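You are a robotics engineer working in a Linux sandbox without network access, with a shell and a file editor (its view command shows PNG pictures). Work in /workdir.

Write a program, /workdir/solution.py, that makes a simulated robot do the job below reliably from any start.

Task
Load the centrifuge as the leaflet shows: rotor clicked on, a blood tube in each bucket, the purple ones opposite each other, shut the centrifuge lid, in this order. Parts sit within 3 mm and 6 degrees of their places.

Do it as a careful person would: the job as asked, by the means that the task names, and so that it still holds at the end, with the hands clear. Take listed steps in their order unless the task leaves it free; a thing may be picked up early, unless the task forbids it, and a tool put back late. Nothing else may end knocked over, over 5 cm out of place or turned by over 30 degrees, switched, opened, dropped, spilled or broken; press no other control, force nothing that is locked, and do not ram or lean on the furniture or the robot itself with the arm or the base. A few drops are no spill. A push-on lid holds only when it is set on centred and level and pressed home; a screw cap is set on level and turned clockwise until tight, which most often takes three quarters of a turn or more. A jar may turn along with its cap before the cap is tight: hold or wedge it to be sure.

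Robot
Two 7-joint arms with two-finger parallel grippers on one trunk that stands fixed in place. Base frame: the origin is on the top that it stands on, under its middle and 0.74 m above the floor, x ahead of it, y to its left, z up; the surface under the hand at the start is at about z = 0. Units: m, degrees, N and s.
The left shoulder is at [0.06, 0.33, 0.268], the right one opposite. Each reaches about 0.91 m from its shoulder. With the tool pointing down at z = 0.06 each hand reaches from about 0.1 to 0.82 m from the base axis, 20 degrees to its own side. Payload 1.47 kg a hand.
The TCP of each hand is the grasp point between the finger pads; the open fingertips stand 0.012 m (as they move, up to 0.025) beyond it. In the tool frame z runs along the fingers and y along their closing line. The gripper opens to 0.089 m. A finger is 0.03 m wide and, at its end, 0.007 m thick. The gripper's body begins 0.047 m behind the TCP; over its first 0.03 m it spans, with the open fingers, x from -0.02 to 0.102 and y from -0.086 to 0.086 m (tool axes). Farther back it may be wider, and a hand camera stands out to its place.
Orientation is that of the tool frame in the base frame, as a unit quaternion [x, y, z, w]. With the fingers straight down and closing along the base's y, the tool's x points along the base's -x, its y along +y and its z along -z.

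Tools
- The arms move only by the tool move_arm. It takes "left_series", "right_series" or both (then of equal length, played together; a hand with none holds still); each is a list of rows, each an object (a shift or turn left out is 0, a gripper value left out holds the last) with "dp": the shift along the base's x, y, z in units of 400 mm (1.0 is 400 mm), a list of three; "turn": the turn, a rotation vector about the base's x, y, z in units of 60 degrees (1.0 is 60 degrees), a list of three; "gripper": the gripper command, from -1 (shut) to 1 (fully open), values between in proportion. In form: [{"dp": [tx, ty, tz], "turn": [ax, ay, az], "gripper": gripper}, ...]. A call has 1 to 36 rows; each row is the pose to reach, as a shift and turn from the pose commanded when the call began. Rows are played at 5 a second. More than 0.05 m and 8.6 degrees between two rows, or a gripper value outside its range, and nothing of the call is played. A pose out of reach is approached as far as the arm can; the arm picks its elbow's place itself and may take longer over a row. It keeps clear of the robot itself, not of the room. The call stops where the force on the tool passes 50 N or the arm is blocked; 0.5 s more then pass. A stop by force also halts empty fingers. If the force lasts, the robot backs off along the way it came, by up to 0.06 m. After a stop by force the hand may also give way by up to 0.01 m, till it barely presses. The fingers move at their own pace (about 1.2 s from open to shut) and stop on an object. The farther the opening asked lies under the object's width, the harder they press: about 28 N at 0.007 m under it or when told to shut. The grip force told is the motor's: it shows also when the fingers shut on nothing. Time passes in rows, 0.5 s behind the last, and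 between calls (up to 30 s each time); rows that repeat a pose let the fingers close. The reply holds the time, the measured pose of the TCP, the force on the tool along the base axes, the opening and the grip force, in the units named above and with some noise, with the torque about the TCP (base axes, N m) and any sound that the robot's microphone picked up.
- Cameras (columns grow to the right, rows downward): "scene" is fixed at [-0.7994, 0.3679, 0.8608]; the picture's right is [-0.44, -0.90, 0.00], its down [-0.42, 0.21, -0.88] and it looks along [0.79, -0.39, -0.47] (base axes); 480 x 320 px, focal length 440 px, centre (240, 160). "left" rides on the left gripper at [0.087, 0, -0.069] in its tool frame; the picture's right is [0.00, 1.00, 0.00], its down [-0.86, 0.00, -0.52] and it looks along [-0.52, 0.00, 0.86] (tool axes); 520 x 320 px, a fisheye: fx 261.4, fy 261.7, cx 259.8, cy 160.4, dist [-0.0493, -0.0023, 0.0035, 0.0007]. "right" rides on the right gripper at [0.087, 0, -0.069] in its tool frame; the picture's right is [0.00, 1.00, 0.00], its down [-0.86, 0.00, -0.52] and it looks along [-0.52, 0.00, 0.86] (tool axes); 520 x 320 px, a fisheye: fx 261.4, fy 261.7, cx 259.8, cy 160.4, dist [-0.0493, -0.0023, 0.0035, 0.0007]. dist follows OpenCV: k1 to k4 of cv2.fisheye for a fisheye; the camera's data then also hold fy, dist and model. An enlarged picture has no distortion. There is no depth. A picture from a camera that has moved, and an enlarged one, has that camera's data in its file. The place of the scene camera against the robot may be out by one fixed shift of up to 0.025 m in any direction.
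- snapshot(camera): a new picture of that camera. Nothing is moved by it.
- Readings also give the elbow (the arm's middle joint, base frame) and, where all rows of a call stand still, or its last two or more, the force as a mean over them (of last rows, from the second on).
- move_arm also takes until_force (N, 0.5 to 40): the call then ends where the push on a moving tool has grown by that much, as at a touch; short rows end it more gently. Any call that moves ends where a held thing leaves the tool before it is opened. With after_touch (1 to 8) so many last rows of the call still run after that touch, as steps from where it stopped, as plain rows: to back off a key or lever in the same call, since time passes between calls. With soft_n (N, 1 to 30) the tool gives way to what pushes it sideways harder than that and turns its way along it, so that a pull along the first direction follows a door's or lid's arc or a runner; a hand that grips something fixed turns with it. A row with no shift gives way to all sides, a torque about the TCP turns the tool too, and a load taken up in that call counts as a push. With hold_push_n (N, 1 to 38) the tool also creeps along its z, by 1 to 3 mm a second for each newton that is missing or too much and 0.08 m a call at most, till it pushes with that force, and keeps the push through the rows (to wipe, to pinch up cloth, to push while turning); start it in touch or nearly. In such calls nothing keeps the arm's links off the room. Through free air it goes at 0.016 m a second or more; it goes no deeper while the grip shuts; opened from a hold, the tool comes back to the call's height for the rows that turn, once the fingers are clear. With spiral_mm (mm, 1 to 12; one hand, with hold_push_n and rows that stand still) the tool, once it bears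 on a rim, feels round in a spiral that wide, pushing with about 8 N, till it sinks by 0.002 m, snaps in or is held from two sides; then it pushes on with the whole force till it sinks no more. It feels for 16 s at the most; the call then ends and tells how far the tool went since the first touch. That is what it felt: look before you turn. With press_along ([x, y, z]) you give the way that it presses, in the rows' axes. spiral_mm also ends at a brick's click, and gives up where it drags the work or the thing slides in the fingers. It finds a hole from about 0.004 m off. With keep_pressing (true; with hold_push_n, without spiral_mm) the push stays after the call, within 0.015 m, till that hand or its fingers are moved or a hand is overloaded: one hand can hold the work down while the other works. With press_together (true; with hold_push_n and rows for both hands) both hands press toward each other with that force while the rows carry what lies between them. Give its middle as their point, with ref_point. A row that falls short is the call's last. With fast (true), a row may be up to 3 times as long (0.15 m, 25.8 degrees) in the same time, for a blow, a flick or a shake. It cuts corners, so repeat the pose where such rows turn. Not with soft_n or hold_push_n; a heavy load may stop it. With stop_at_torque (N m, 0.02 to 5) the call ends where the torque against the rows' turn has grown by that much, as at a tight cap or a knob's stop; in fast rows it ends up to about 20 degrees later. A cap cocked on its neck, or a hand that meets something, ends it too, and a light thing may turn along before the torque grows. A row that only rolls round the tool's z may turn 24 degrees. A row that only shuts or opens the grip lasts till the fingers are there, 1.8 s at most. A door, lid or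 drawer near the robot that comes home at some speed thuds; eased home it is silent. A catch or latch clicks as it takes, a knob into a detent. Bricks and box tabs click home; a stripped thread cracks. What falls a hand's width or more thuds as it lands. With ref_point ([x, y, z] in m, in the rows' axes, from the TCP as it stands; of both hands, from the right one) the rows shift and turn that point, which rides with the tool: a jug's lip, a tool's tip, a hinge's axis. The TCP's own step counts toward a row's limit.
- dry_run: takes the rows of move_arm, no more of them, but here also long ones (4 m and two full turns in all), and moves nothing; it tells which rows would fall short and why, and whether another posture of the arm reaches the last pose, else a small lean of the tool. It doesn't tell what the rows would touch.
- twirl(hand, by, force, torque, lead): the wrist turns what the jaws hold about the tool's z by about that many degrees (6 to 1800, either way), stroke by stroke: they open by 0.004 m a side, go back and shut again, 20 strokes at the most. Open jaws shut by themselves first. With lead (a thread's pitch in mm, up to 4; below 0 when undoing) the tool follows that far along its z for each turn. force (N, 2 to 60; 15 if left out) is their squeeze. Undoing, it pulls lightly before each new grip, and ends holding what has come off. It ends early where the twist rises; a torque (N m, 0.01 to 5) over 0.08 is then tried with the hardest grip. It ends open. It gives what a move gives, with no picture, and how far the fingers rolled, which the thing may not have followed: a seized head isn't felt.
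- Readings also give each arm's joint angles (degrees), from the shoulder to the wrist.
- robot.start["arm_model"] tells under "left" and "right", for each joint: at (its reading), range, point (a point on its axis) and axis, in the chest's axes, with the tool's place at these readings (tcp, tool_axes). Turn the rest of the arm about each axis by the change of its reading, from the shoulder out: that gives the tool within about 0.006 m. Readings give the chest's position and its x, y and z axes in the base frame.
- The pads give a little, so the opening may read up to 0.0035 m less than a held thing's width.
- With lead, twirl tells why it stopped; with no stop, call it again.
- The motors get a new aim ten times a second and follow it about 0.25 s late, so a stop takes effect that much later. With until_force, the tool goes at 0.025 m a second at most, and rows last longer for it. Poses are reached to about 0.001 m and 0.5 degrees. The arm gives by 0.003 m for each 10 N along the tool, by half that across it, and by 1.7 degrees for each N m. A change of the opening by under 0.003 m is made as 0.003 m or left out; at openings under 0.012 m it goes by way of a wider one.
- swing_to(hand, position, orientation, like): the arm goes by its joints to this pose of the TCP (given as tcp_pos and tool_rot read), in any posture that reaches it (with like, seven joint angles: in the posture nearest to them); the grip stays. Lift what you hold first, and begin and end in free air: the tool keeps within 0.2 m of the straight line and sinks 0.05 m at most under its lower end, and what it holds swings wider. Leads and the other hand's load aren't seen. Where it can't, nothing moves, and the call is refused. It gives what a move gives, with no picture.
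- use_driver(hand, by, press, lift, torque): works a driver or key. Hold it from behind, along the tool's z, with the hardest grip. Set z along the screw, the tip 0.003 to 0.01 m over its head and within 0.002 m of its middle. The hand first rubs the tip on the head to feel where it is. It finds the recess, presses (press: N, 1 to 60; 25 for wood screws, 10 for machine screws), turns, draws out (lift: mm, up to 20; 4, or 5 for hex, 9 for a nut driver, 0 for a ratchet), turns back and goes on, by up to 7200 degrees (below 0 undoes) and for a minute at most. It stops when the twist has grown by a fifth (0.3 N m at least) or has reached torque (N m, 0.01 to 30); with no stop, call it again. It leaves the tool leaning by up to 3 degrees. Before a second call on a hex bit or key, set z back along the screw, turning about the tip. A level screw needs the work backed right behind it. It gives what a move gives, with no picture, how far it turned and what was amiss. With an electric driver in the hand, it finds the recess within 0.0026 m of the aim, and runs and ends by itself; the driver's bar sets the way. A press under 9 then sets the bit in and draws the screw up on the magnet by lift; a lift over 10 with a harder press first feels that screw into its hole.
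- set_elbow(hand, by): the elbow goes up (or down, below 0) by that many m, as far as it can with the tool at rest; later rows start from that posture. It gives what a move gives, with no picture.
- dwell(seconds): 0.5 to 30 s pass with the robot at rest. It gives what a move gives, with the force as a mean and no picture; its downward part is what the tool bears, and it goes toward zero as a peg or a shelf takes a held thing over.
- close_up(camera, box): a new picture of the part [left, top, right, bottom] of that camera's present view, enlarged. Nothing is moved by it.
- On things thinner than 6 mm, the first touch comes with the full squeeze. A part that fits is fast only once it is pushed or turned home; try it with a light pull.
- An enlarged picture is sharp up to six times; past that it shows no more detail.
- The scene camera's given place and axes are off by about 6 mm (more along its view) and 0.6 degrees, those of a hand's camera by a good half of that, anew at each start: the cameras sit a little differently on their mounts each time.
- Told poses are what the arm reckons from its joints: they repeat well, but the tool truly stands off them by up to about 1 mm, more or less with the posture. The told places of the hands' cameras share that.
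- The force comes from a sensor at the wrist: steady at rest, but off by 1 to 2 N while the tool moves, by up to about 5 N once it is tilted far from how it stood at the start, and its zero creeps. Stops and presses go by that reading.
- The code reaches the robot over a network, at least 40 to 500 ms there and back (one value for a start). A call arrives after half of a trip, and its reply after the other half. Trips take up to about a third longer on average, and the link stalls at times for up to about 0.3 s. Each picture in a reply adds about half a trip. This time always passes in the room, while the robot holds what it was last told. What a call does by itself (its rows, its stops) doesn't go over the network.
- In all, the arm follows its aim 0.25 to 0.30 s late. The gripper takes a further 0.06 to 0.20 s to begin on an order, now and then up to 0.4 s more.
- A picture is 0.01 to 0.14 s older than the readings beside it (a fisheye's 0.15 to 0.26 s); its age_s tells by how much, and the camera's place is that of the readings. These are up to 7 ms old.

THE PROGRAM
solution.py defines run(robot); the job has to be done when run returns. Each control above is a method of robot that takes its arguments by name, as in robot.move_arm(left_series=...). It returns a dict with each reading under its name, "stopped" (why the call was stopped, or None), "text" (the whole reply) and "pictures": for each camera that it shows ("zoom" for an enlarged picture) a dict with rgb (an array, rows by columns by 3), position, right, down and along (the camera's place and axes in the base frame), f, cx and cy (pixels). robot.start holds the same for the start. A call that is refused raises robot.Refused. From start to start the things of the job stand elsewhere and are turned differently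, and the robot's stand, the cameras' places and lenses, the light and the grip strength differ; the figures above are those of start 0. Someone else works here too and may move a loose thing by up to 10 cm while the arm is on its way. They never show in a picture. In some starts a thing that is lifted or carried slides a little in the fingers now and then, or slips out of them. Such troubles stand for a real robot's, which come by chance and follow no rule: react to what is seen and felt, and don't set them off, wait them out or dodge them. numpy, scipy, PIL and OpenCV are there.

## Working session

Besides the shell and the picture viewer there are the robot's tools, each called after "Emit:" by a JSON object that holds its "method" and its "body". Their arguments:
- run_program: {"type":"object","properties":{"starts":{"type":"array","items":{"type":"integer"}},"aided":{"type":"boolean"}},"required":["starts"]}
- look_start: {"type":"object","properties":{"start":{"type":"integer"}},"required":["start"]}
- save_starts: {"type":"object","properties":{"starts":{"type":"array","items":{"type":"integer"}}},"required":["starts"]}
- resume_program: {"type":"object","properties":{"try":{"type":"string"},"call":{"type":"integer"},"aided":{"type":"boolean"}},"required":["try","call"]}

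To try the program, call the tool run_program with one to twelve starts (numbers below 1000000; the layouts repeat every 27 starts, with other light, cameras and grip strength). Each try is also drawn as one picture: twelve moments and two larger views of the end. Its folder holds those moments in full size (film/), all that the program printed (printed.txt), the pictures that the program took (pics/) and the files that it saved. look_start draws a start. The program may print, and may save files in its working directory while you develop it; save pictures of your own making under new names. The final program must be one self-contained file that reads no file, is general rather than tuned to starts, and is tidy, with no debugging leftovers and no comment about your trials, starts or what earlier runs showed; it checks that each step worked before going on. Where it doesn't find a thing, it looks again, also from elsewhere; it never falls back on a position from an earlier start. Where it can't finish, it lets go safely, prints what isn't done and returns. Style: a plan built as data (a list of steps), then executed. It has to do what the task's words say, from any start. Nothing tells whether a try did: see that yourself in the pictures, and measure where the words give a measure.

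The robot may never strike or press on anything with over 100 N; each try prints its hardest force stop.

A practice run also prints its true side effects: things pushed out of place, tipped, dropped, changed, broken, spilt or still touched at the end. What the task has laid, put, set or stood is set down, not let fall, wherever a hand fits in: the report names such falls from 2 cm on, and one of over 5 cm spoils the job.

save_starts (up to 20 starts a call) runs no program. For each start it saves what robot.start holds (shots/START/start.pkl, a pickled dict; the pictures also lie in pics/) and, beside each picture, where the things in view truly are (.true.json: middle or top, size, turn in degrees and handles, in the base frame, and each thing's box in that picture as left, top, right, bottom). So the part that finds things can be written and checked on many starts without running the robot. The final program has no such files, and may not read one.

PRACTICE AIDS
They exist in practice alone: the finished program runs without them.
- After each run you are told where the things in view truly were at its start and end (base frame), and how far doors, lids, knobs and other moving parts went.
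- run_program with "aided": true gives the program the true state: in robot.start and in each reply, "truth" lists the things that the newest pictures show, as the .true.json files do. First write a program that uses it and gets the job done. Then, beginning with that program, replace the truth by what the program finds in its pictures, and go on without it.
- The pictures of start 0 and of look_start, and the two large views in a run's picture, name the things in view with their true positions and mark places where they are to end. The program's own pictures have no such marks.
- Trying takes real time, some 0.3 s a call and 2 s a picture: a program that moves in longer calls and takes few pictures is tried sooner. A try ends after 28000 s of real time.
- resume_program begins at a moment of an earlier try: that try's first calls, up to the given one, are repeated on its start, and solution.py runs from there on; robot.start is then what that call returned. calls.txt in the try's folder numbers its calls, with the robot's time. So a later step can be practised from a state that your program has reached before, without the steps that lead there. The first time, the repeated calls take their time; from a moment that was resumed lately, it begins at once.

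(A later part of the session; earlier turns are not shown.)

View /workdir/v/scene0.png

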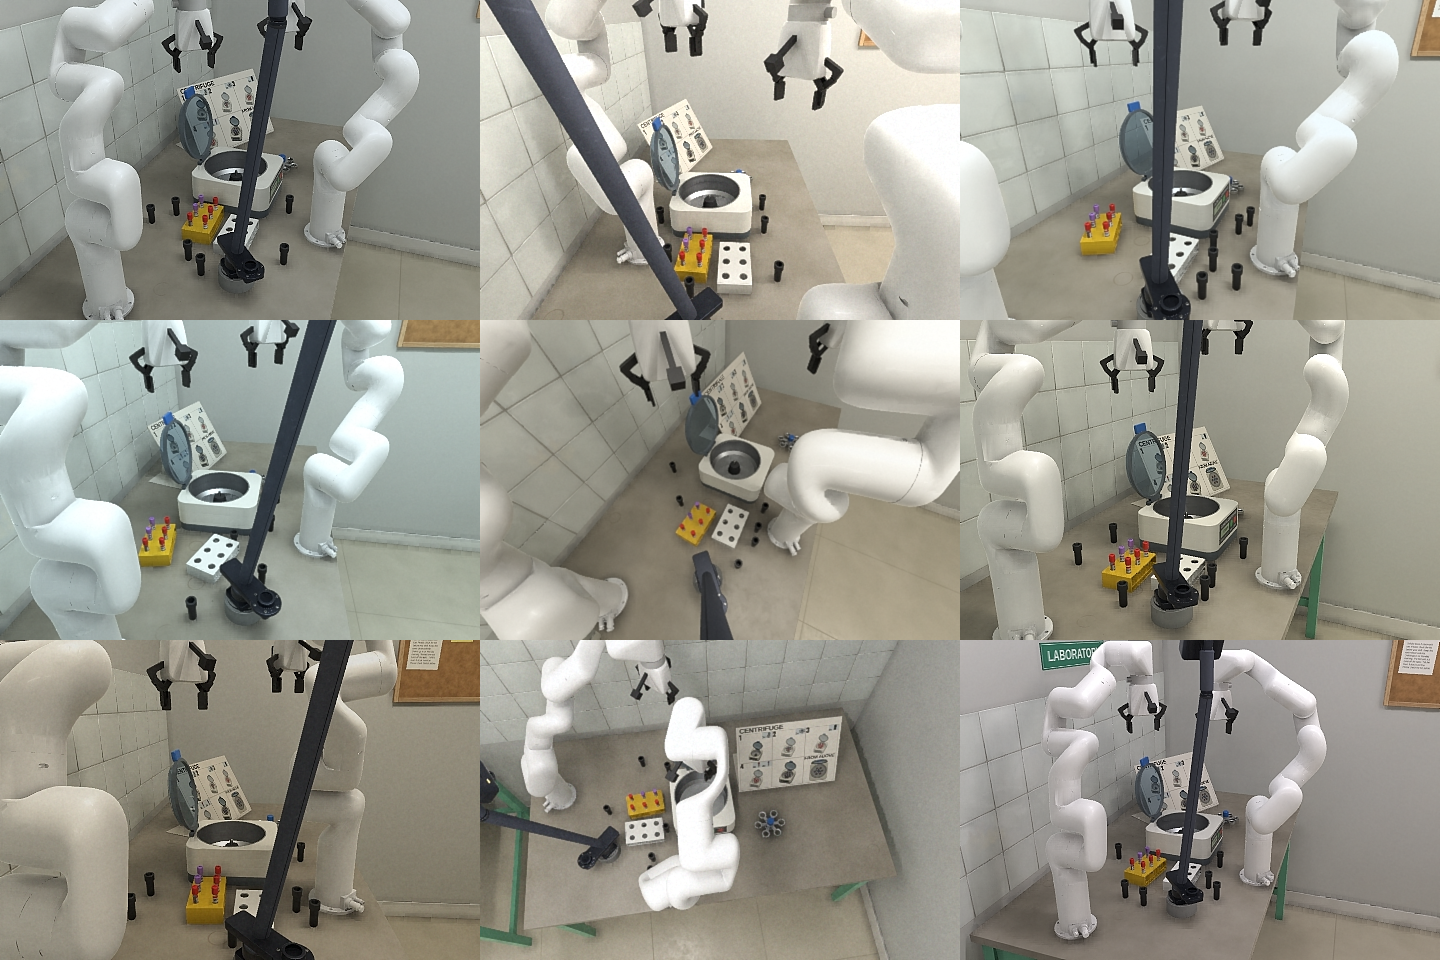

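View /workdir/v/right0.png

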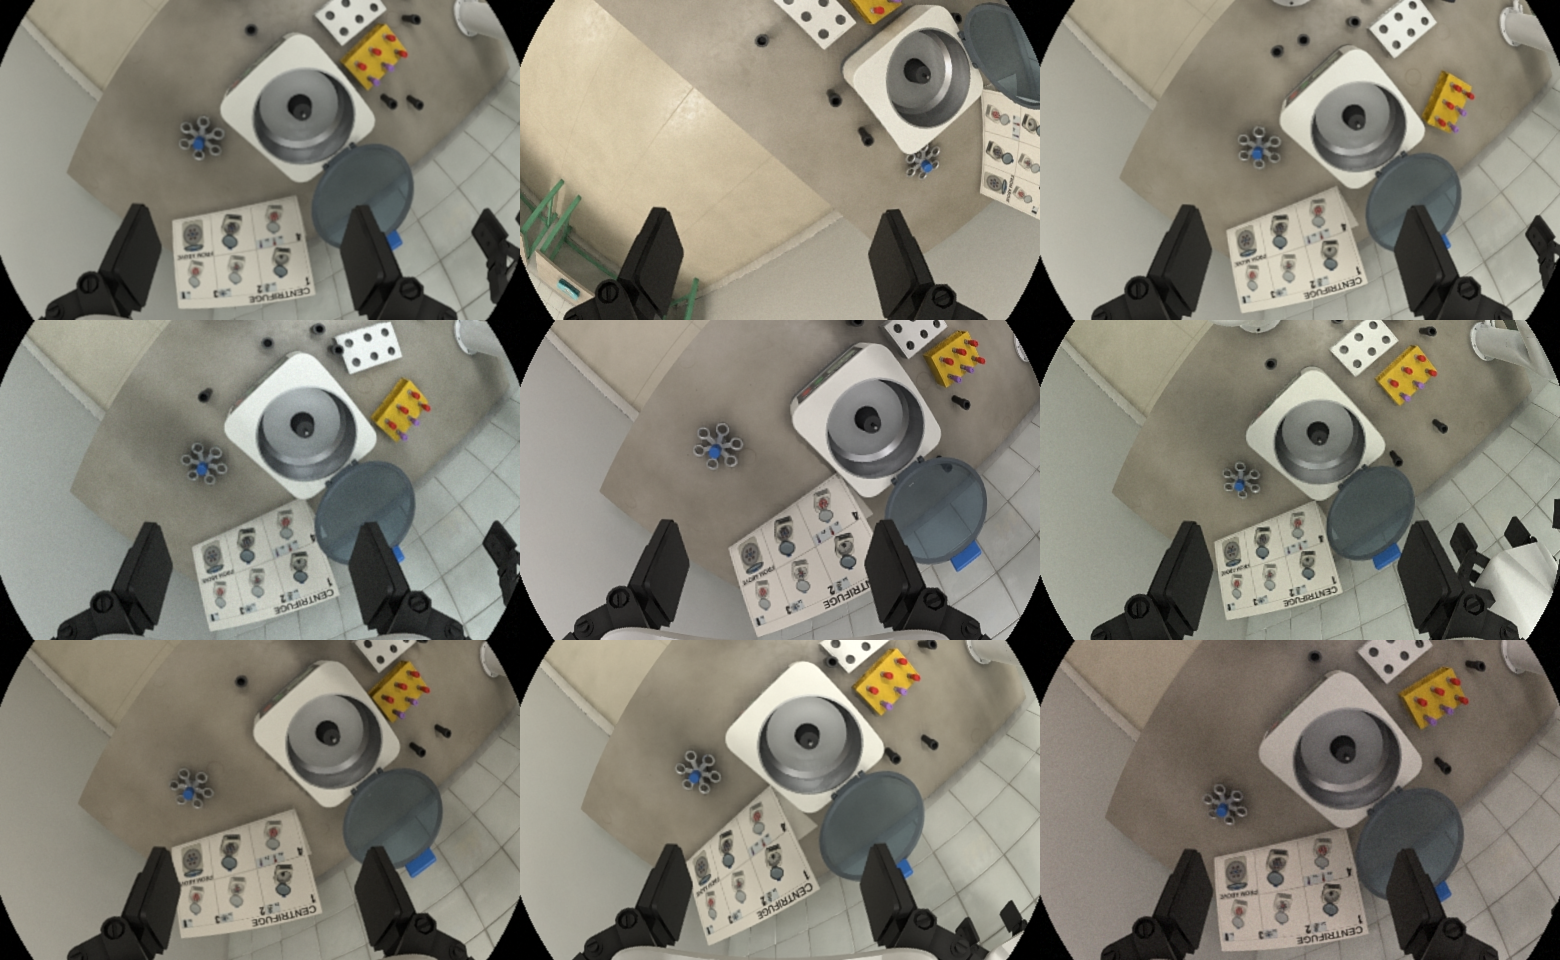

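View /workdir/v/scene1.png

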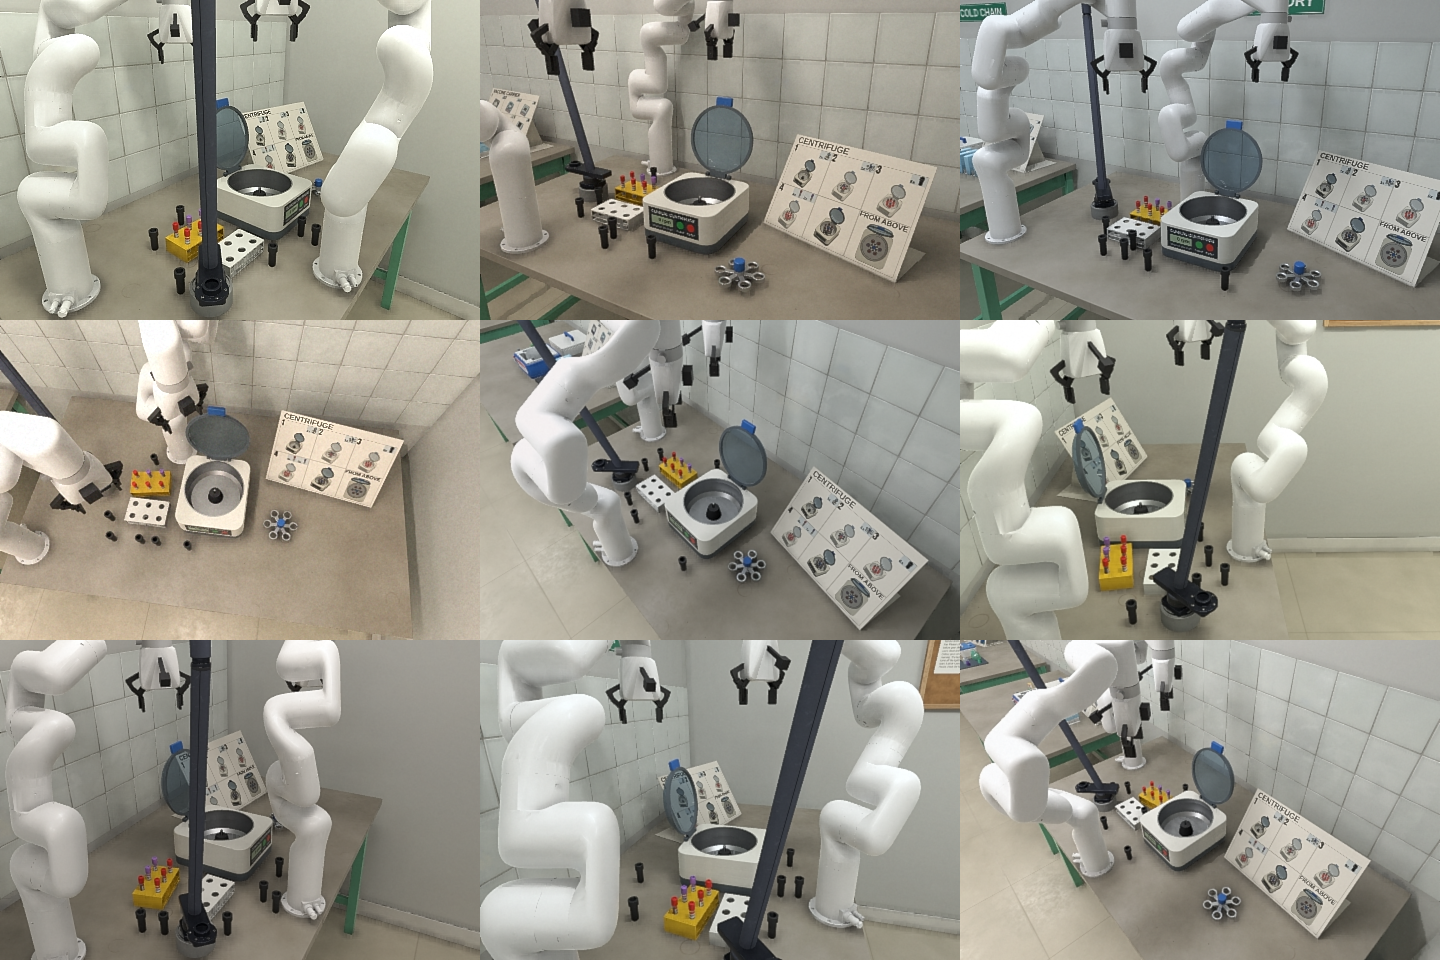

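View /workdir/v/scene2.png

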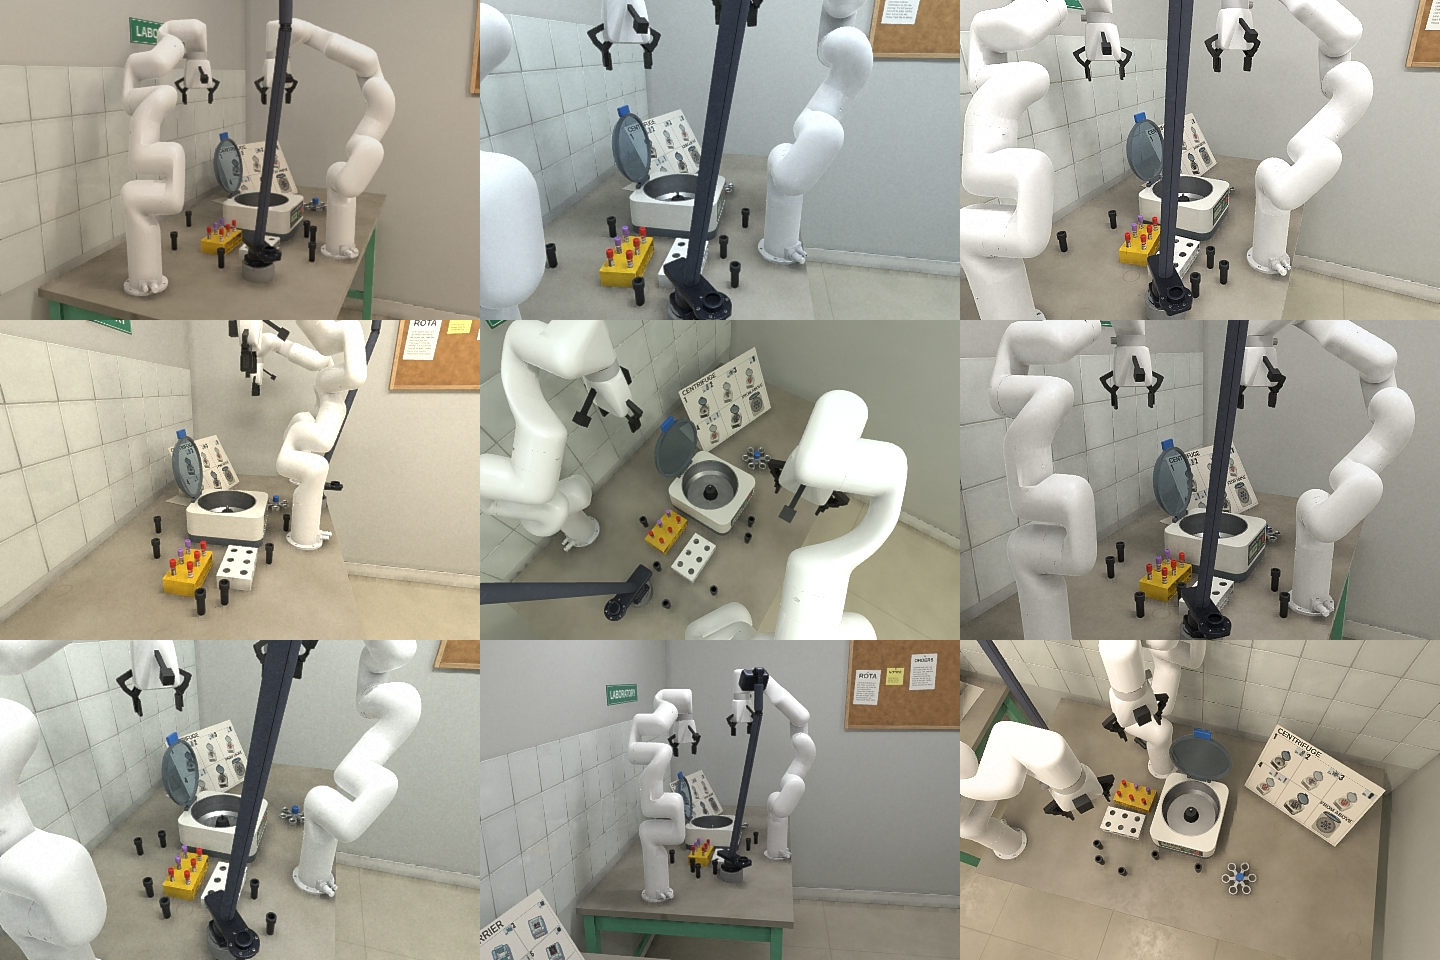

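```bash
cd /workdir; cat > solution.py <<'E'
import numpy as np
from PIL import Image
def run(robot):
    r=robot.close_up(camera="right", box=[165,190,325,315])
    print(r['text'])
    print({k:v for k,v in r['pictures']['zoom'].items() if k!='rgb'}, r['pictures']['zoom']['rgb'].shape)
    r=robot.close_up(camera="right", box=[160,100,250,175])
    r=robot.close_up(camera="right", box=[240,50,370,180])
    print([m for m in dir(robot)])
    r=robot.dry_run(right_series=[{"dp":[0.5,0,-0.5]}])
    print(r)
    r=robot.move_arm(right_series=[{"dp":[0.05,0,-0.05]}])
    print({k:(v if k!='pictures' else list(v)) for k,v in r.items()})
E
```

```text
(no output)
```

Emit:
{"method": "run_program", "body": {"starts": [0], "aided": true}}

```text
start 0: the program ran to its end; ended at 2 s after 5 calls; force stops 0; side effects: none; picture: runs/003_start0/film.png
truly, at the start (base frame, m): bucket middle [0.063, 0.078, 0.032], turned 139.0 degrees; bucket middle [0.136, 0.089, 0.032], turned -120.0 degrees; bucket middle [0.209, -0.292, 0.032], turned -17.0 degrees; bucket middle [0.002, -0.148, 0.032], turned -55.0 degrees; bucket middle [0.353, 0.135, 0.032], turned -111.0 degrees; bucket middle [0.359, 0.05, 0.032], turned -50.0 degrees; blood tube middle [0.265, 0.015, 0.048], turned -101.0 degrees; blood tube middle [0.196, 0.011, 0.048], turned -76.0 degrees; blood tube middle [0.272, -0.054, 0.048], turned -51.0 degrees; blood tube middle [0.303, -0.018, 0.048], turned -26.0 degrees; blood tube middle [0.234, -0.022, 0.048], turned -1.0 degrees; blood tube middle [0.228, 0.047, 0.048], turned 24.0 degrees; rotor middle [0.48, -0.423, 0.028], turned -73.0 degrees; centrifuge lid middle [0.493, -0.073, 0.246], turned to 100.0 degrees (shut 0.0,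 open 100.0)
truly, at the end (base frame, m): bucket middle [0.063, 0.078, 0.032], turned 139.0 degrees; bucket middle [0.136, 0.089, 0.032], turned -120.0 degrees; bucket middle [0.209, -0.292, 0.032], turned -17.0 degrees; bucket middle [0.002, -0.148, 0.032], turned -55.0 degrees; bucket middle [0.353, 0.135, 0.032], turned -111.0 degrees; bucket middle [0.359, 0.05, 0.032], turned -50.0 degrees; blood tube middle [0.265, 0.015, 0.048], turned -101.0 degrees; blood tube middle [0.196, 0.011, 0.048], turned -76.0 degrees; blood tube middle [0.272, -0.054, 0.048], turned -51.0 degrees; blood tube middle [0.303, -0.018, 0.048], turned -26.0 degrees; blood tube middle [0.234, -0.022, 0.048], turned -1.0 degrees; blood tube middle [0.228, 0.047, 0.048], turned 24.0 degrees; rotor middle [0.48, -0.423, 0.028], turned -73.0 degrees; centrifuge lid middle [0.493, -0.073, 0.246], turned to 100.0 degrees (shut 0.0, open 100.0)
truly, parts that move: centrifuge lid turns from 0 (shut) to 100 (open) degrees: 100 at the start, 100 to 100 on the way, 100 at the end
0, 0.0, -0.001], 'right_ft_force': [-0.1, 0.0, 0.0], 'right_torque': [0.0, -0.03, 0.0], 'right_finger_gap': 0.0888, 'right_grasp_force': 0.0, 'right_joint angles': [75.3, -41.1, -25.8, 93.7, -19.8, 122.9, -135.8], 'right_elbow': [0.0422, -0.488, 0.5198], "right joints allow a turn about the tool's z of": [360.0, -90.0], 'chest position': [-0.0001, -0.0001, 0.2681], 'chest axes': [[1.0, 0.0, 0.0], [0.0, 1.0, 0.0], [0.0, 0.0, 1.0]], 'truth': [{'name': 'bucket', 'centre': [0.063, 0.078, 0.032], 'size': [0.027, 0.026, 0.064], 'yaw': 139.0, 'tilt': 0, 'foot_top_z': [0.0, 0.064]}, {'name': 'bucket', 'centre': [0.136, 0.089, 0.032], 'size': [0.027, 0.026, 0.064], 'yaw': -120.0, 'tilt': 0, 'foot_top_z': [0.0, 0.064]}, {'name':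 'bucket', 'centre': [0.209, -0.292, 0.032], 'size': [0.027, 0.026, 0.064], 'yaw': -17.0, 'tilt': 0, 'foot_top_z': [0.0, 0.064]}, {'name': 'bucket', 'centre': [0.002, -0.148, 0.032], 'size': [0.027, 0.026, 0.064], 'yaw': -55.0, 'tilt': 0, 'foot_top_z': [0.0, 0.064]}, {'name': 'bucket', 'centre': [0.353, 0.135, 0.032], 'size': [0.027, 0.026, 0.064], 'yaw': -111.0, 'tilt': 0, 'foot_top_z': [0.0, 0.064]}, {'name': 'bucket', 'centre': [0.359, 0.05, 0.032], 'size': [0.027, 0.026, 0.064], 'yaw': -50.0, 'tilt': 0, 'foot_top_z': [0.0, 0.064]}, {'name': 'blood tube', 'centre': [0.265, 0.015, 0.048], 'size': [0.016, 0.016, 0.083], 'yaw': -101.0, 'tilt': 0, 'foot_top_z': [0.006, 0.089]}, {'name': 'blood tube', 'centre': [0.196, 0.011, 0.048], 'size': [0.016, 0.016, 0.083], 'yaw': -76.0, 'tilt': 0, 'foot_top_z': [0.006, 0.089]}, {'name': 'blood tube', 'centre': [0.272, -0.054, 0.048], 'size': [0.016, 0.016, 0.083], 'yaw': -51.0, 'tilt': 0, 'foot_top_z': [0.006, 0.089]}, {'name': 'blood tube', 'centre': [0.303, -0.018, 0.048], 'size': [0.016, 0.016, 0.083], 'yaw': -26.0, 'tilt': 0, 'foot_top_z': [0.006, 0.089]}, {'name': 'blood tube', 'centre': [0.234, -0.022, 0.048], 'size': [0.016, 0.016, 0.083], 'yaw': -1.0, 'tilt': 0, 'foot_top_z': [0.006, 0.089]}, {'name': 'blood tube', 'centre': [0.228, 0.047, 0.048], 'size': [0.016, 0.016, 0.083], 'yaw': 24.0, 'tilt': 0, 'foot_top_z': [0.006, 0.089]}, {'name': 'rotor', 'centre': [0.48, -0.423, 0.028], 'size': [0.127, 0.114, 0.056], 'yaw': -73.0, 'tilt': 0, 'foot_top_z': [0.0, 0.056]}, {'name': 'centrifuge lid', 'centre': [0.493, -0.073, 0.246], 'handles': [[0.5, -0.066, 0.367]], 'moves': 'turns', 'axis': [-0.71, 0.71, 0.0], 'pivot': [0.469, -0.097, 0.128], 'now': 100.0, 'shut_open': [0.0, 100.0]}], 'pictures': []}
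```

```bash
cd /workdir; ls -R runs | head -40; cut -c1-1500 runs/003_start0/printed.txt; cat runs/003_start0/calls.txt
```

```text
runs:
003_start0

runs/003_start0:
calls.txt
film
film.png
pics
printed.txt
solution.py

runs/003_start0/film:
00_0s.png
01_0s.png
02_0s.png
03_0s.png
04_0s.png
05_0s.png
06_2s.png
07_2s.png
08_2s.png
09_2s.png
10_2s.png
11_2s.png

runs/003_start0/pics:
000_left.json
000_left.png
000_right.json
000_right.png
000_scene.json
000_scene.png
001_zoom.json
001_zoom.png
002_zoom.json
002_zoom.png
003_zoom.json
003_zoom.png
2.65 times; it has an f, cx and cy of its own
{'position': array([ 0.1865, -0.2812,  0.6097]), 'right': array([0.001 , 1.    , 0.0011]), 'down': array([ 0.856 , -0.0015,  0.517 ]), 'along': array([ 5.17e-01,  5.00e-04, -8.56e-01]), 'f': 693.8, 'cx': 312.3, 'cy': -34.5, 'age_s': 0.183} (520, 520, 3)
['Refused', '__class__', '__delattr__', '__dict__', '__dir__', '__doc__', '__eq__', '__firstlineno__', '__format__', '__ge__', '__getattr__', '__getattribute__', '__getstate__', '__gt__', '__hash__', '__init__', '__init_subclass__', '__le__', '__lt__', '__module__', '__ne__', '__new__', '__reduce__', '__reduce_ex__', '__repr__', '__setattr__', '__sizeof__', '__static_attributes__', '__str__', '__subclasshook__', '__weakref__', '_answer', '_n', 'start']
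{'stopped': None, 'text': 'every row is in reach', 'every row is in reach': '', 'truth': [{'name': 'bucket', 'centre': [0.063, 0.078, 0.032], 'size': [0.027, 0.026, 0.064], 'yaw': 139.0, 'tilt': 0, 'foot_top_z': [0.0, 0.064]}, {'name': 'bucket', 'centre': [0.136, 0.089, 0.032], 'size': [0.027, 0.026, 0.064], 'yaw': -120.0, 'tilt': 0, 'foot_top_z': [0.0, 0.064]}, {'name': 'bucket', 'centre': [0.209, -0.292, 0.032], 'size': [0.027, 0.026, 0.064], 'yaw': -17.0, 'tilt': 0, 'foot_top_z': [0.0, 0.064]}, {'name': 'bucket', 'centre': [0.002, -0.148, 0.032], 'size': [0.027, 0.026, 0.064], 'yaw': -55.0, 'tilt': 0, 'foot_top_z': [0.0, 0.064]}, {'name': 'bucket', 'centre': [0.353, 0.135, 0.032], 'size': [0.027, 0.026, 0.064], 'yaw': -111.0, 'tilt': 0, 'foot_top_z': [0.0, 0.064]}, {'name': 'bucket', 'centre': [0.359, 0.05, 0.032], 'size': [0.027, 0.026, 0.064], 'yaw': -50.0, 'tilt': 0, 'foot_top_z': [0.0, 0.064]}, {'name': 'blood tube', 'centre': [0.265, 0.015, 0.048], 'size': [0.016, 0.016, 0.083], 'yaw': -101.0, 'tilt': 0, 'foot_top_z': [0.006, 0.089]}, {'name': 'blood tube', 'centre': [0.196, 0.011, 0.048], 'size': [0.016, 0.016, 0.083], 'yaw': -76.0, 'tilt': 0, 'foot_top_z': [0.006, 0.089]}, {'name': 'blood tube', 'centre': [0.272, -0.054, 0.048], 'size': [0.016, 0.016, 0.083], 'yaw': -51.0, 'tilt': 0, 'foot_top_z': [0.006, 0.089]}, {'name': 'blood tube', 'centre': [0.303, -0.018, 0.048], 'size': [0.016, 0.016, 0.083], 'yaw': -26.0, 'tilt': 0, 'foot_top_z': [0.006, 0.089]}, {'name': '
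{'stopped': None, 'text': "t: 2.3\nleft_tcp_pos: [0.3194, -0.0232, 0.5076]\nleft_tool_rot: [0.001, 1.0, 0.0, 0.0]\nleft_ft_force: [0.0, 0.1, -0.1]\nleft_torque: [-0.01, 0.0, 0.0]\nleft_finger_gap: 0.0888\nleft_grasp_force: 0.0\nleft_joint angles: [49.3, 3.8, 4.8, 64.7, -0.3, 111.5, -126.1]\nleft_elbow: [0.1031, 0.2729, 0.5571]\nright_tcp_pos: [0.2933, -0.2803, 0.5196]\nright_tool_rot: [0.0, 1.0, 0.0, -0.001]\nright_ft_force: [-0.1, 0.0, 0.0]\nright_torque: [0.0, -0.03, 0.0]\nright_finger_gap: 0.0888\nright_grasp_force: 0.0\nright_joint angles: [75.3, -41.1, -25.8, 93.7, -19.8, 122.9, -135.8]\nright_elbow: [0.0422, -0.488, 0.5198]\nright joints allow a turn about the tool's z of: [360.0, -90.0]\nchest position: [-0.0001, -0.0001, 0.2681]\nchest axes: [[1.0, 0.0, 0.0], [0.0, 1.0, 0.0], [0.0, 0.0, 1.0]]", 't': 2.3, 'left_tcp_pos': [0.3194, -0.0232, 0.5076], 'left_tool_rot': [0.001, 1.0, 0.0, 0.0], 'left_ft_force': [0.0, 0.1, -0.1], 'left_torque': [-0.01, 0.0, 0.0], 'left_finger_gap': 0.0888, 'left_grasp_force': 0.0, 'left_joint angles': [49.3, 3.8, 4.8, 64.7, -0.3, 111.5, -126.1], 'left_elbow': [0.1031, 0.2729, 0.5571], 'right_tcp_pos': [0.2933, -0.2803, 0.5196], 'right_tool_rot': [0.0, 1.0, 0.0, -0.001], 'right_ft_force': [-0.1, 0.0, 0.0], 'right_torque': [0.0, -0.03, 0.0], 'right_finger_gap': 0.0888, 'right_grasp_force': 0.0, 'right_joint angles': [75.3, -41.1, -25.8, 93.7, -19.8, 122.9, -135.8], 'right_elbow': [0.0422, -0.488, 0.5198], "right joints allow a turn about the too
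1 0.1 s close_up
2 0.5 s close_up
3 0.9 s close_up
4 1.3 s dry_run
5 2.3 s move_arm
```

```bash
cd /workdir; python3 -c "
from PIL import Image
a=Image.open('runs/003_start0/pics/001_zoom.png').rotate(180).resize((1040,1040),Image.LANCZOS)
im=Image.new('RGB',(1560,1040)); im.paste(a,(0,0))
for i in (2,3): im.paste(Image.open(f'runs/003_start0/pics/00{i}_zoom.png'),(1040,(i-2)*520))
im.save('v/a.png')"
```

```text
(no output)
```

View /workdir/v/a.png

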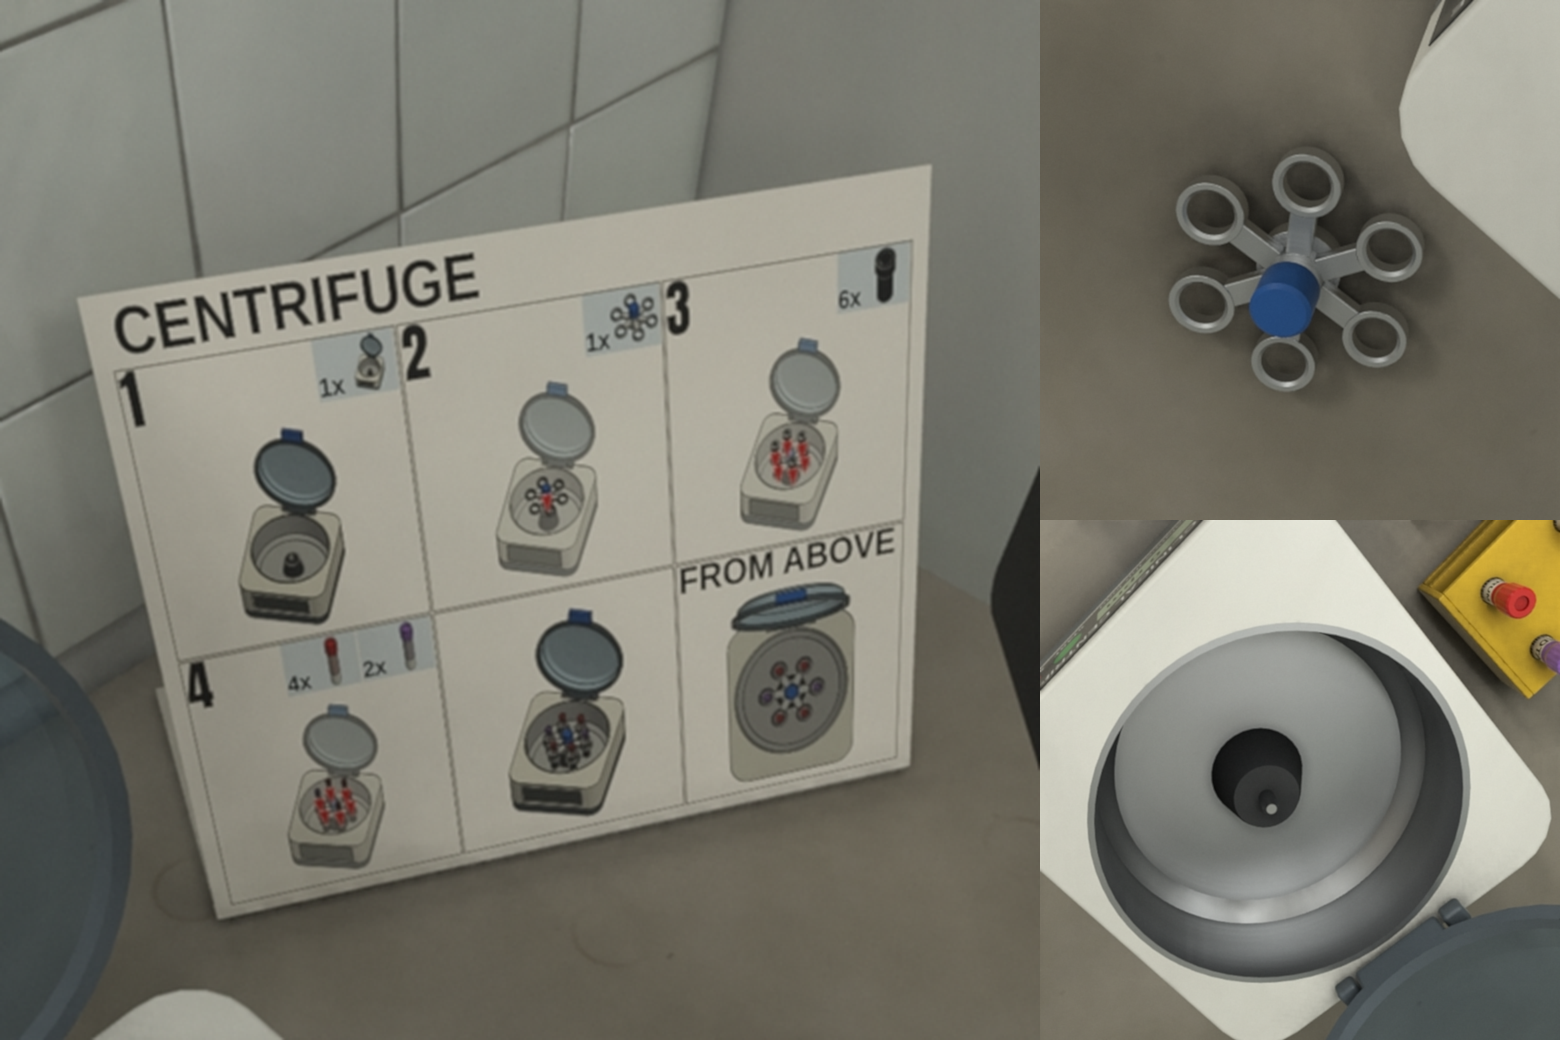

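View /workdir/runs/003_start0/film.png

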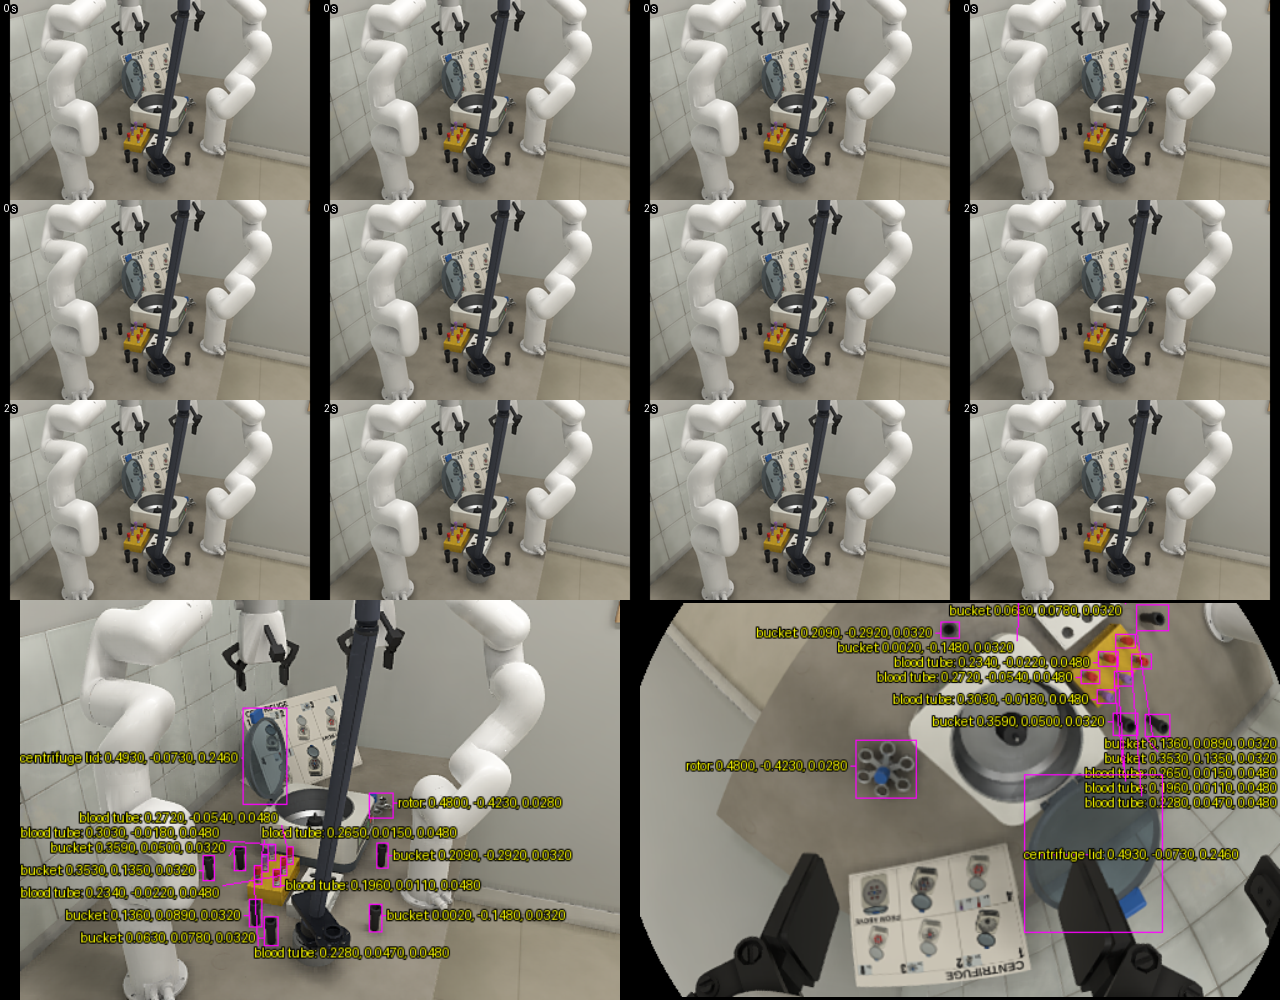

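```bash
cd /workdir; cat > dev/xlib.py <<'E'
import numpy as np, pickle, json
from scipy.spatial.transform import Rotation as Rot
def unit(v):
    v=np.asarray(v,float); return v/np.linalg.norm(v)
def down(yaw,tilt=0):
    """tool pointing down; tool x (camera side) points along yaw; tilt>0 leans the camera toward straight down"""
    x=np.array([np.cos(np.radians(yaw)),np.sin(np.radians(yaw)),0]); z=np.array([0,0,-1.]); y=np.cross(z,x)
    return np.column_stack([x,y,z])@Rot.from_euler('y',tilt,degrees=True).as_matrix()
CAM=np.array([0.087,0,-0.069])
class X:
    def __init__(s,robot):
        s.r=robot; s.last=robot.start; s.log=[]
    def pose(s,h): return np.array(s.last[h+'_tcp_pos']),Rot.from_quat(s.last[h+'_tool_rot']).as_matrix()
    def note(s,r,h,tag=''):
        if h+'_tcp_pos' in r: s.last=r
        print(tag,h,'t',r.get('t'),r.get(h+'_tcp_pos'),'F',r.get(h+'_ft_force'),'T',r.get(h+'_torque'),'gap',r.get(h+'_finger_gap'),r.get(h+'_grasp_force'),'q',r.get(h+'_joint angles'),'STOP',r['stopped'])
        known=('t:','left_','right_','chest','left joints','right joints')
        for l in r['text'].split('\n'):
            if not l.startswith(known): print('    >>',l)
    def go(s,h,p,R=None,g=None,step=0.04,tag='',**kw):
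        p0,R0=s.pose(h); R=R0 if R is None else R
        dp=np.asarray(p)-p0; rv=Rot.from_matrix(R@R0.T).as_rotvec(degrees=True)
        n=int(max(1,np.ceil(np.linalg.norm(dp)/step),np.ceil(np.linalg.norm(rv)/8)))
        assert n<=36
        rows=[dict(dp=list(dp*(i+1)/n/0.4),turn=list(rv*(i+1)/n/60)) for i in range(n)]
        if g is not None:
            for r in rows: r['gripper']=g
        r=s.r.move_arm(**{h+'_series':rows},**kw); s.note(r,h,tag); return r
    def grip(s,h,g):
        r=s.r.move_arm(**{h+'_series':[dict(gripper=g)]}); s.note(r,h,'grip'); return r
    def keep(s,r,h,tag):
        for k,p in r['pictures'].items():
            s.log.append(dict(tag=tag,cam=h,pic=p,state={k:v for k,v in s.last.items() if k not in('pictures','arm_model','truth')},truth=r.get('truth')))
        pickle.dump(s.log,open('log.pkl','wb'))
        return p
    def snap(s,h,tag=''):
        return s.keep(s.r.snapshot(camera=h),h,tag)
    def zoom(s,h,P,half,tag=''):
        c=s.r.start['pictures'][h]; p,R=s.pose(h)
        v=R.T@(np.asarray(P)-p)-CAM
        v=np.array([v[1],v@[-0.856,0,-0.517],v@[-0.517,0,0.856]])
        th=np.arctan2(np.hypot(v[0],v[1]),v[2]); k=c['dist']; td=th*(1+k[0]*th**2+k[1]*th**4+k[2]*th**6+k[3]*th**8)
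        u=np.array([c['cx'],c['cy']])+c['f']*td*v[:2]/max(1e-9,np.hypot(v[0],v[1]))
        w=c['f']*half/np.linalg.norm(v)
        box=[max(0,u[0]-w),max(0,u[1]-w),min(520,u[0]+w),min(320,u[1]+w)]
        r=s.r.close_up(camera=h,box=[int(round(b)) for b in box]); print('zoom',tag,np.round(box),r['text'])
        return s.keep(r,h,tag)
    def aim(s,h,P,yaw,tilt,dist,**kw):
        R=down(yaw,tilt); al=R@np.array([-0.517,0,0.856])
        return s.go(h,np.asarray(P)-al*dist-R@CAM,R,**kw)
E
cat > dev/e1.py <<'E'
def run(robot):
    x=X(robot); h='right'
    C=np.array([0.377,-0.189,0.07]); ro=np.array([0.48,-0.423,0.03])
    x.zoom(h,[0.70,-0.44,0.06],0.06,'leaflet')
    x.go(h,[0.30,-0.27,0.42],down(-135))
    x.aim(h,C,-135,0,0.30); x.snap(h,'bowl'); x.zoom(h,C,0.15,'bowl'); x.zoom(h,C,0.04,'spindle')
    x.aim(h,C,-135,25,0.33); x.snap(h,'bowl'); x.zoom(h,C,0.15,'bowl'); x.zoom(h,C,0.04,'spindle')
    x.aim(h,C,-90,0,0.30); x.zoom(h,C,0.15,'bowl'); x.zoom(h,C,0.04,'spindle')
    x.aim(h,C,-180,0,0.30); x.zoom(h,C,0.15,'bowl'); x.zoom(h,C,0.04,'spindle')
    x.go(h,[0.45,-0.42,0.3],down(-135))
    x.aim(h,ro,-135,0,0.24); x.snap(h,'rotor'); x.zoom(h,ro,0.075,'rotor')
    x.aim(h,ro,-90,-25,0.24); x.zoom(h,ro,0.075,'rotor')
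    x.aim(h,ro,-135,25,0.24); x.zoom(h,ro,0.075,'rotor')
    x.go(h,[0.45,-0.42,0.3],down(-135))
    x.go(h,[0.28,-0.28,0.3],down(-45))
    b=[0.209,-0.292,0.04]
    x.aim(h,b,-45,0,0.26); x.snap(h,'bucket'); x.zoom(h,b,0.045,'bucket')
    x.aim(h,b,-60,-20,0.26);  x.zoom(h,b,0.045,'bucket')
    h='left'; T=[0.25,-0.003,0.07]
    x.aim(h,T,180,0,0.27); x.snap(h,'tubes'); x.zoom(h,T,0.08,'tubes')
    x.aim(h,T,135,-15,0.27); x.snap(h,'tubes'); x.zoom(h,T,0.08,'tubes')
E
cat dev/xlib.py dev/e1.py > solution.py
```

```text
(no output)
```

Emit:
{"method": "run_program", "body": {"starts": [0]}}

```text
start 0: the program ran to its end; ended at 34 s after 37 calls; force stops 0; side effects: none; picture: runs/004_start0/film.png
truly, at the start (base frame, m): bucket middle [0.063, 0.078, 0.032], turned 139.0 degrees; bucket middle [0.136, 0.089, 0.032], turned -120.0 degrees; bucket middle [0.209, -0.292, 0.032], turned -17.0 degrees; bucket middle [0.002, -0.148, 0.032], turned -55.0 degrees; bucket middle [0.353, 0.135, 0.032], turned -111.0 degrees; bucket middle [0.359, 0.05, 0.032], turned -50.0 degrees; blood tube middle [0.265, 0.015, 0.048], turned -101.0 degrees; blood tube middle [0.196, 0.011, 0.048], turned -76.0 degrees; blood tube middle [0.272, -0.054, 0.048], turned -51.0 degrees; blood tube middle [0.303, -0.018, 0.048], turned -26.0 degrees; blood tube middle [0.234, -0.022, 0.048], turned -1.0 degrees; blood tube middle [0.228, 0.047, 0.048], turned 24.0 degrees; rotor middle [0.48, -0.423, 0.028], turned -73.0 degrees; centrifuge lid middle [0.493, -0.073, 0.246], turned to 100.0 degrees (shut 0.0, open 100.0)
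truly, at the end (base frame, m): bucket middle [0.063, 0.078, 0.032], turned 139.0 degrees; bucket middle [0.136, 0.089, 0.032], turned -120.0 degrees; bucket middle [0.209, -0.292, 0.032], turned -17.0 degrees; bucket middle [0.002, -0.148, 0.032], turned -55.0 degrees; bucket middle [0.353, 0.135, 0.032], turned -111.0 degrees; bucket middle [0.359, 0.05, 0.032], turned -50.0 degrees; blood tube middle [0.265, 0.015, 0.048], turned -101.0 degrees; blood tube middle [0.196, 0.011, 0.048], turned -76.0 degrees; blood tube middle [0.272, -0.054, 0.048], turned -51.0 degrees; blood tube middle [0.303, -0.018, 0.048], turned -26.0 degrees; blood tube middle [0.234, -0.022, 0.048], turned -1.0 degrees; blood tube middle [0.228, 0.047, 0.048], turned 24.0 degrees; rotor middle [0.48, -0.423, 0.028], turned -73.0 degrees; centrifuge lid middle [0.493, -0.072, 0.246], turned to 100.0 degrees (shut 0.0, open 100.0); tube rack middle [0.25, -0.003, 0.023], turned -41.0 degrees; bucket rack middle [0.148, -0.071, 0.02], turned -45.0 degrees
truly, parts that move: centrifuge lid turns from 0 (shut) to 100 (open) degrees: 100 at the start, 100 to 100 on the way, 100 at the end
> right hand out of reach, approached as far as the arm can: row 1 (row 1: joint 7 at its end (1 is at the shoulder); short by 0.014 m and 4.0 degrees)
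    >> hardest press of base, trunk or arm so far: 33 N
    >> stops so far: 1
zoom rotor [182.  56. 308. 183.] 3.74 times; it has an f, cx and cy of its own
 right t 23.7 [0.4493, -0.42, 0.3001] F [0.1, 0.0, 0.2] T [0.0, 0.02, -0.01] gap 0.0888 0.0 q [122.0, -102.3, -32.1, 111.2, -79.2, 148.4, -172.7] STOP None
    >> hardest press of base, trunk or arm so far: 33 N
    >> stops so far: 1
 right t 24.9 [0.4277, -0.4015, 0.2997] F [-0.3, 0.2, -0.2] T [-0.01, -0.03, -0.01] gap 0.0888 0.0 q [129.5, -107.0, -25.0, 114.5, -77.3, 155.5, -175.2] STOP None
    >> right hand out of reach, approached as far as the arm can: row 2 (row 2: the arm would meet the robot's body; short by 0.008 m and 3.0 degrees)
    >> hardest press of base, trunk or arm so far: 33 N
    >> stops so far: 1
 right t 25.9 [0.4275, -0.4017, 0.2997] F [0.1, 0.2, -0.4] T [-0.02, 0.01, -0.01] gap 0.0888 0.0 q [129.5, -107.0, -25.1, 114.5, -77.2, 155.6, -175.0] STOP None
    >> right hand out of reach, approached as far as the arm can: row 1 (row 1: the arm would meet the robot's body; short by 0.023 m and 8.0 degrees)
    >> hardest press of base, trunk or arm so far: 33 N
    >> stops so far: 1
zoom bucket [395.  51. 452. 108.] 4.33 times; it has an f, cx and cy of its own
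 right t 27.7 [0.4275, -0.4017, 0.2996] F [-0.1, 0.2, -0.3] T [-0.04, -0.02, 0.0] gap 0.0888 0.0 q [129.5, -107.0, -25.1, 114.5, -77.2, 155.6, -175.0] STOP None
    >> right hand out of reach, approached as far as the arm can: row 1 (row 1: the arm would meet the robot's body; short by 0.024 m and 7.0 degrees)
    >> hardest press of base, trunk or arm so far: 33 N
    >> stops so far: 1
zoom bucket [395.  51. 452. 108.] 4.33 times; it has an f, cx and cy of its own
 left t 30.5 [0.1971, -0.003, 0.2322] F [-0.2, 0.4, 0.3] T [-0.06, -0.02, 0.0] gap 0.0888 0.0 q [53.6, -21.9, 12.6, 137.4, 5.1, 64.1, -116.9] STOP None
    >> hardest press of base, trunk or arm so far: 33 N
    >> stops so far: 1
zoom tubes [182.  83. 337. 238.] 3.13 times; it has an f, cx and cy of its own
 left t 33.3 [0.1844, 0.0626, 0.2122] F [0.2, 0.4, 0.1] T [-0.06, 0.01, -0.01] gap 0.0888 0.1 q [64.3, -48.1, 4.4, 162.3, -3.1, 51.8, -155.7] STOP None
    >> hardest press of base, trunk or arm so far: 33 N
    >> stops so far: 1
zoom tubes [182.  83. 337. 238.] 3.13 times; it has an f, cx and cy of its own
```

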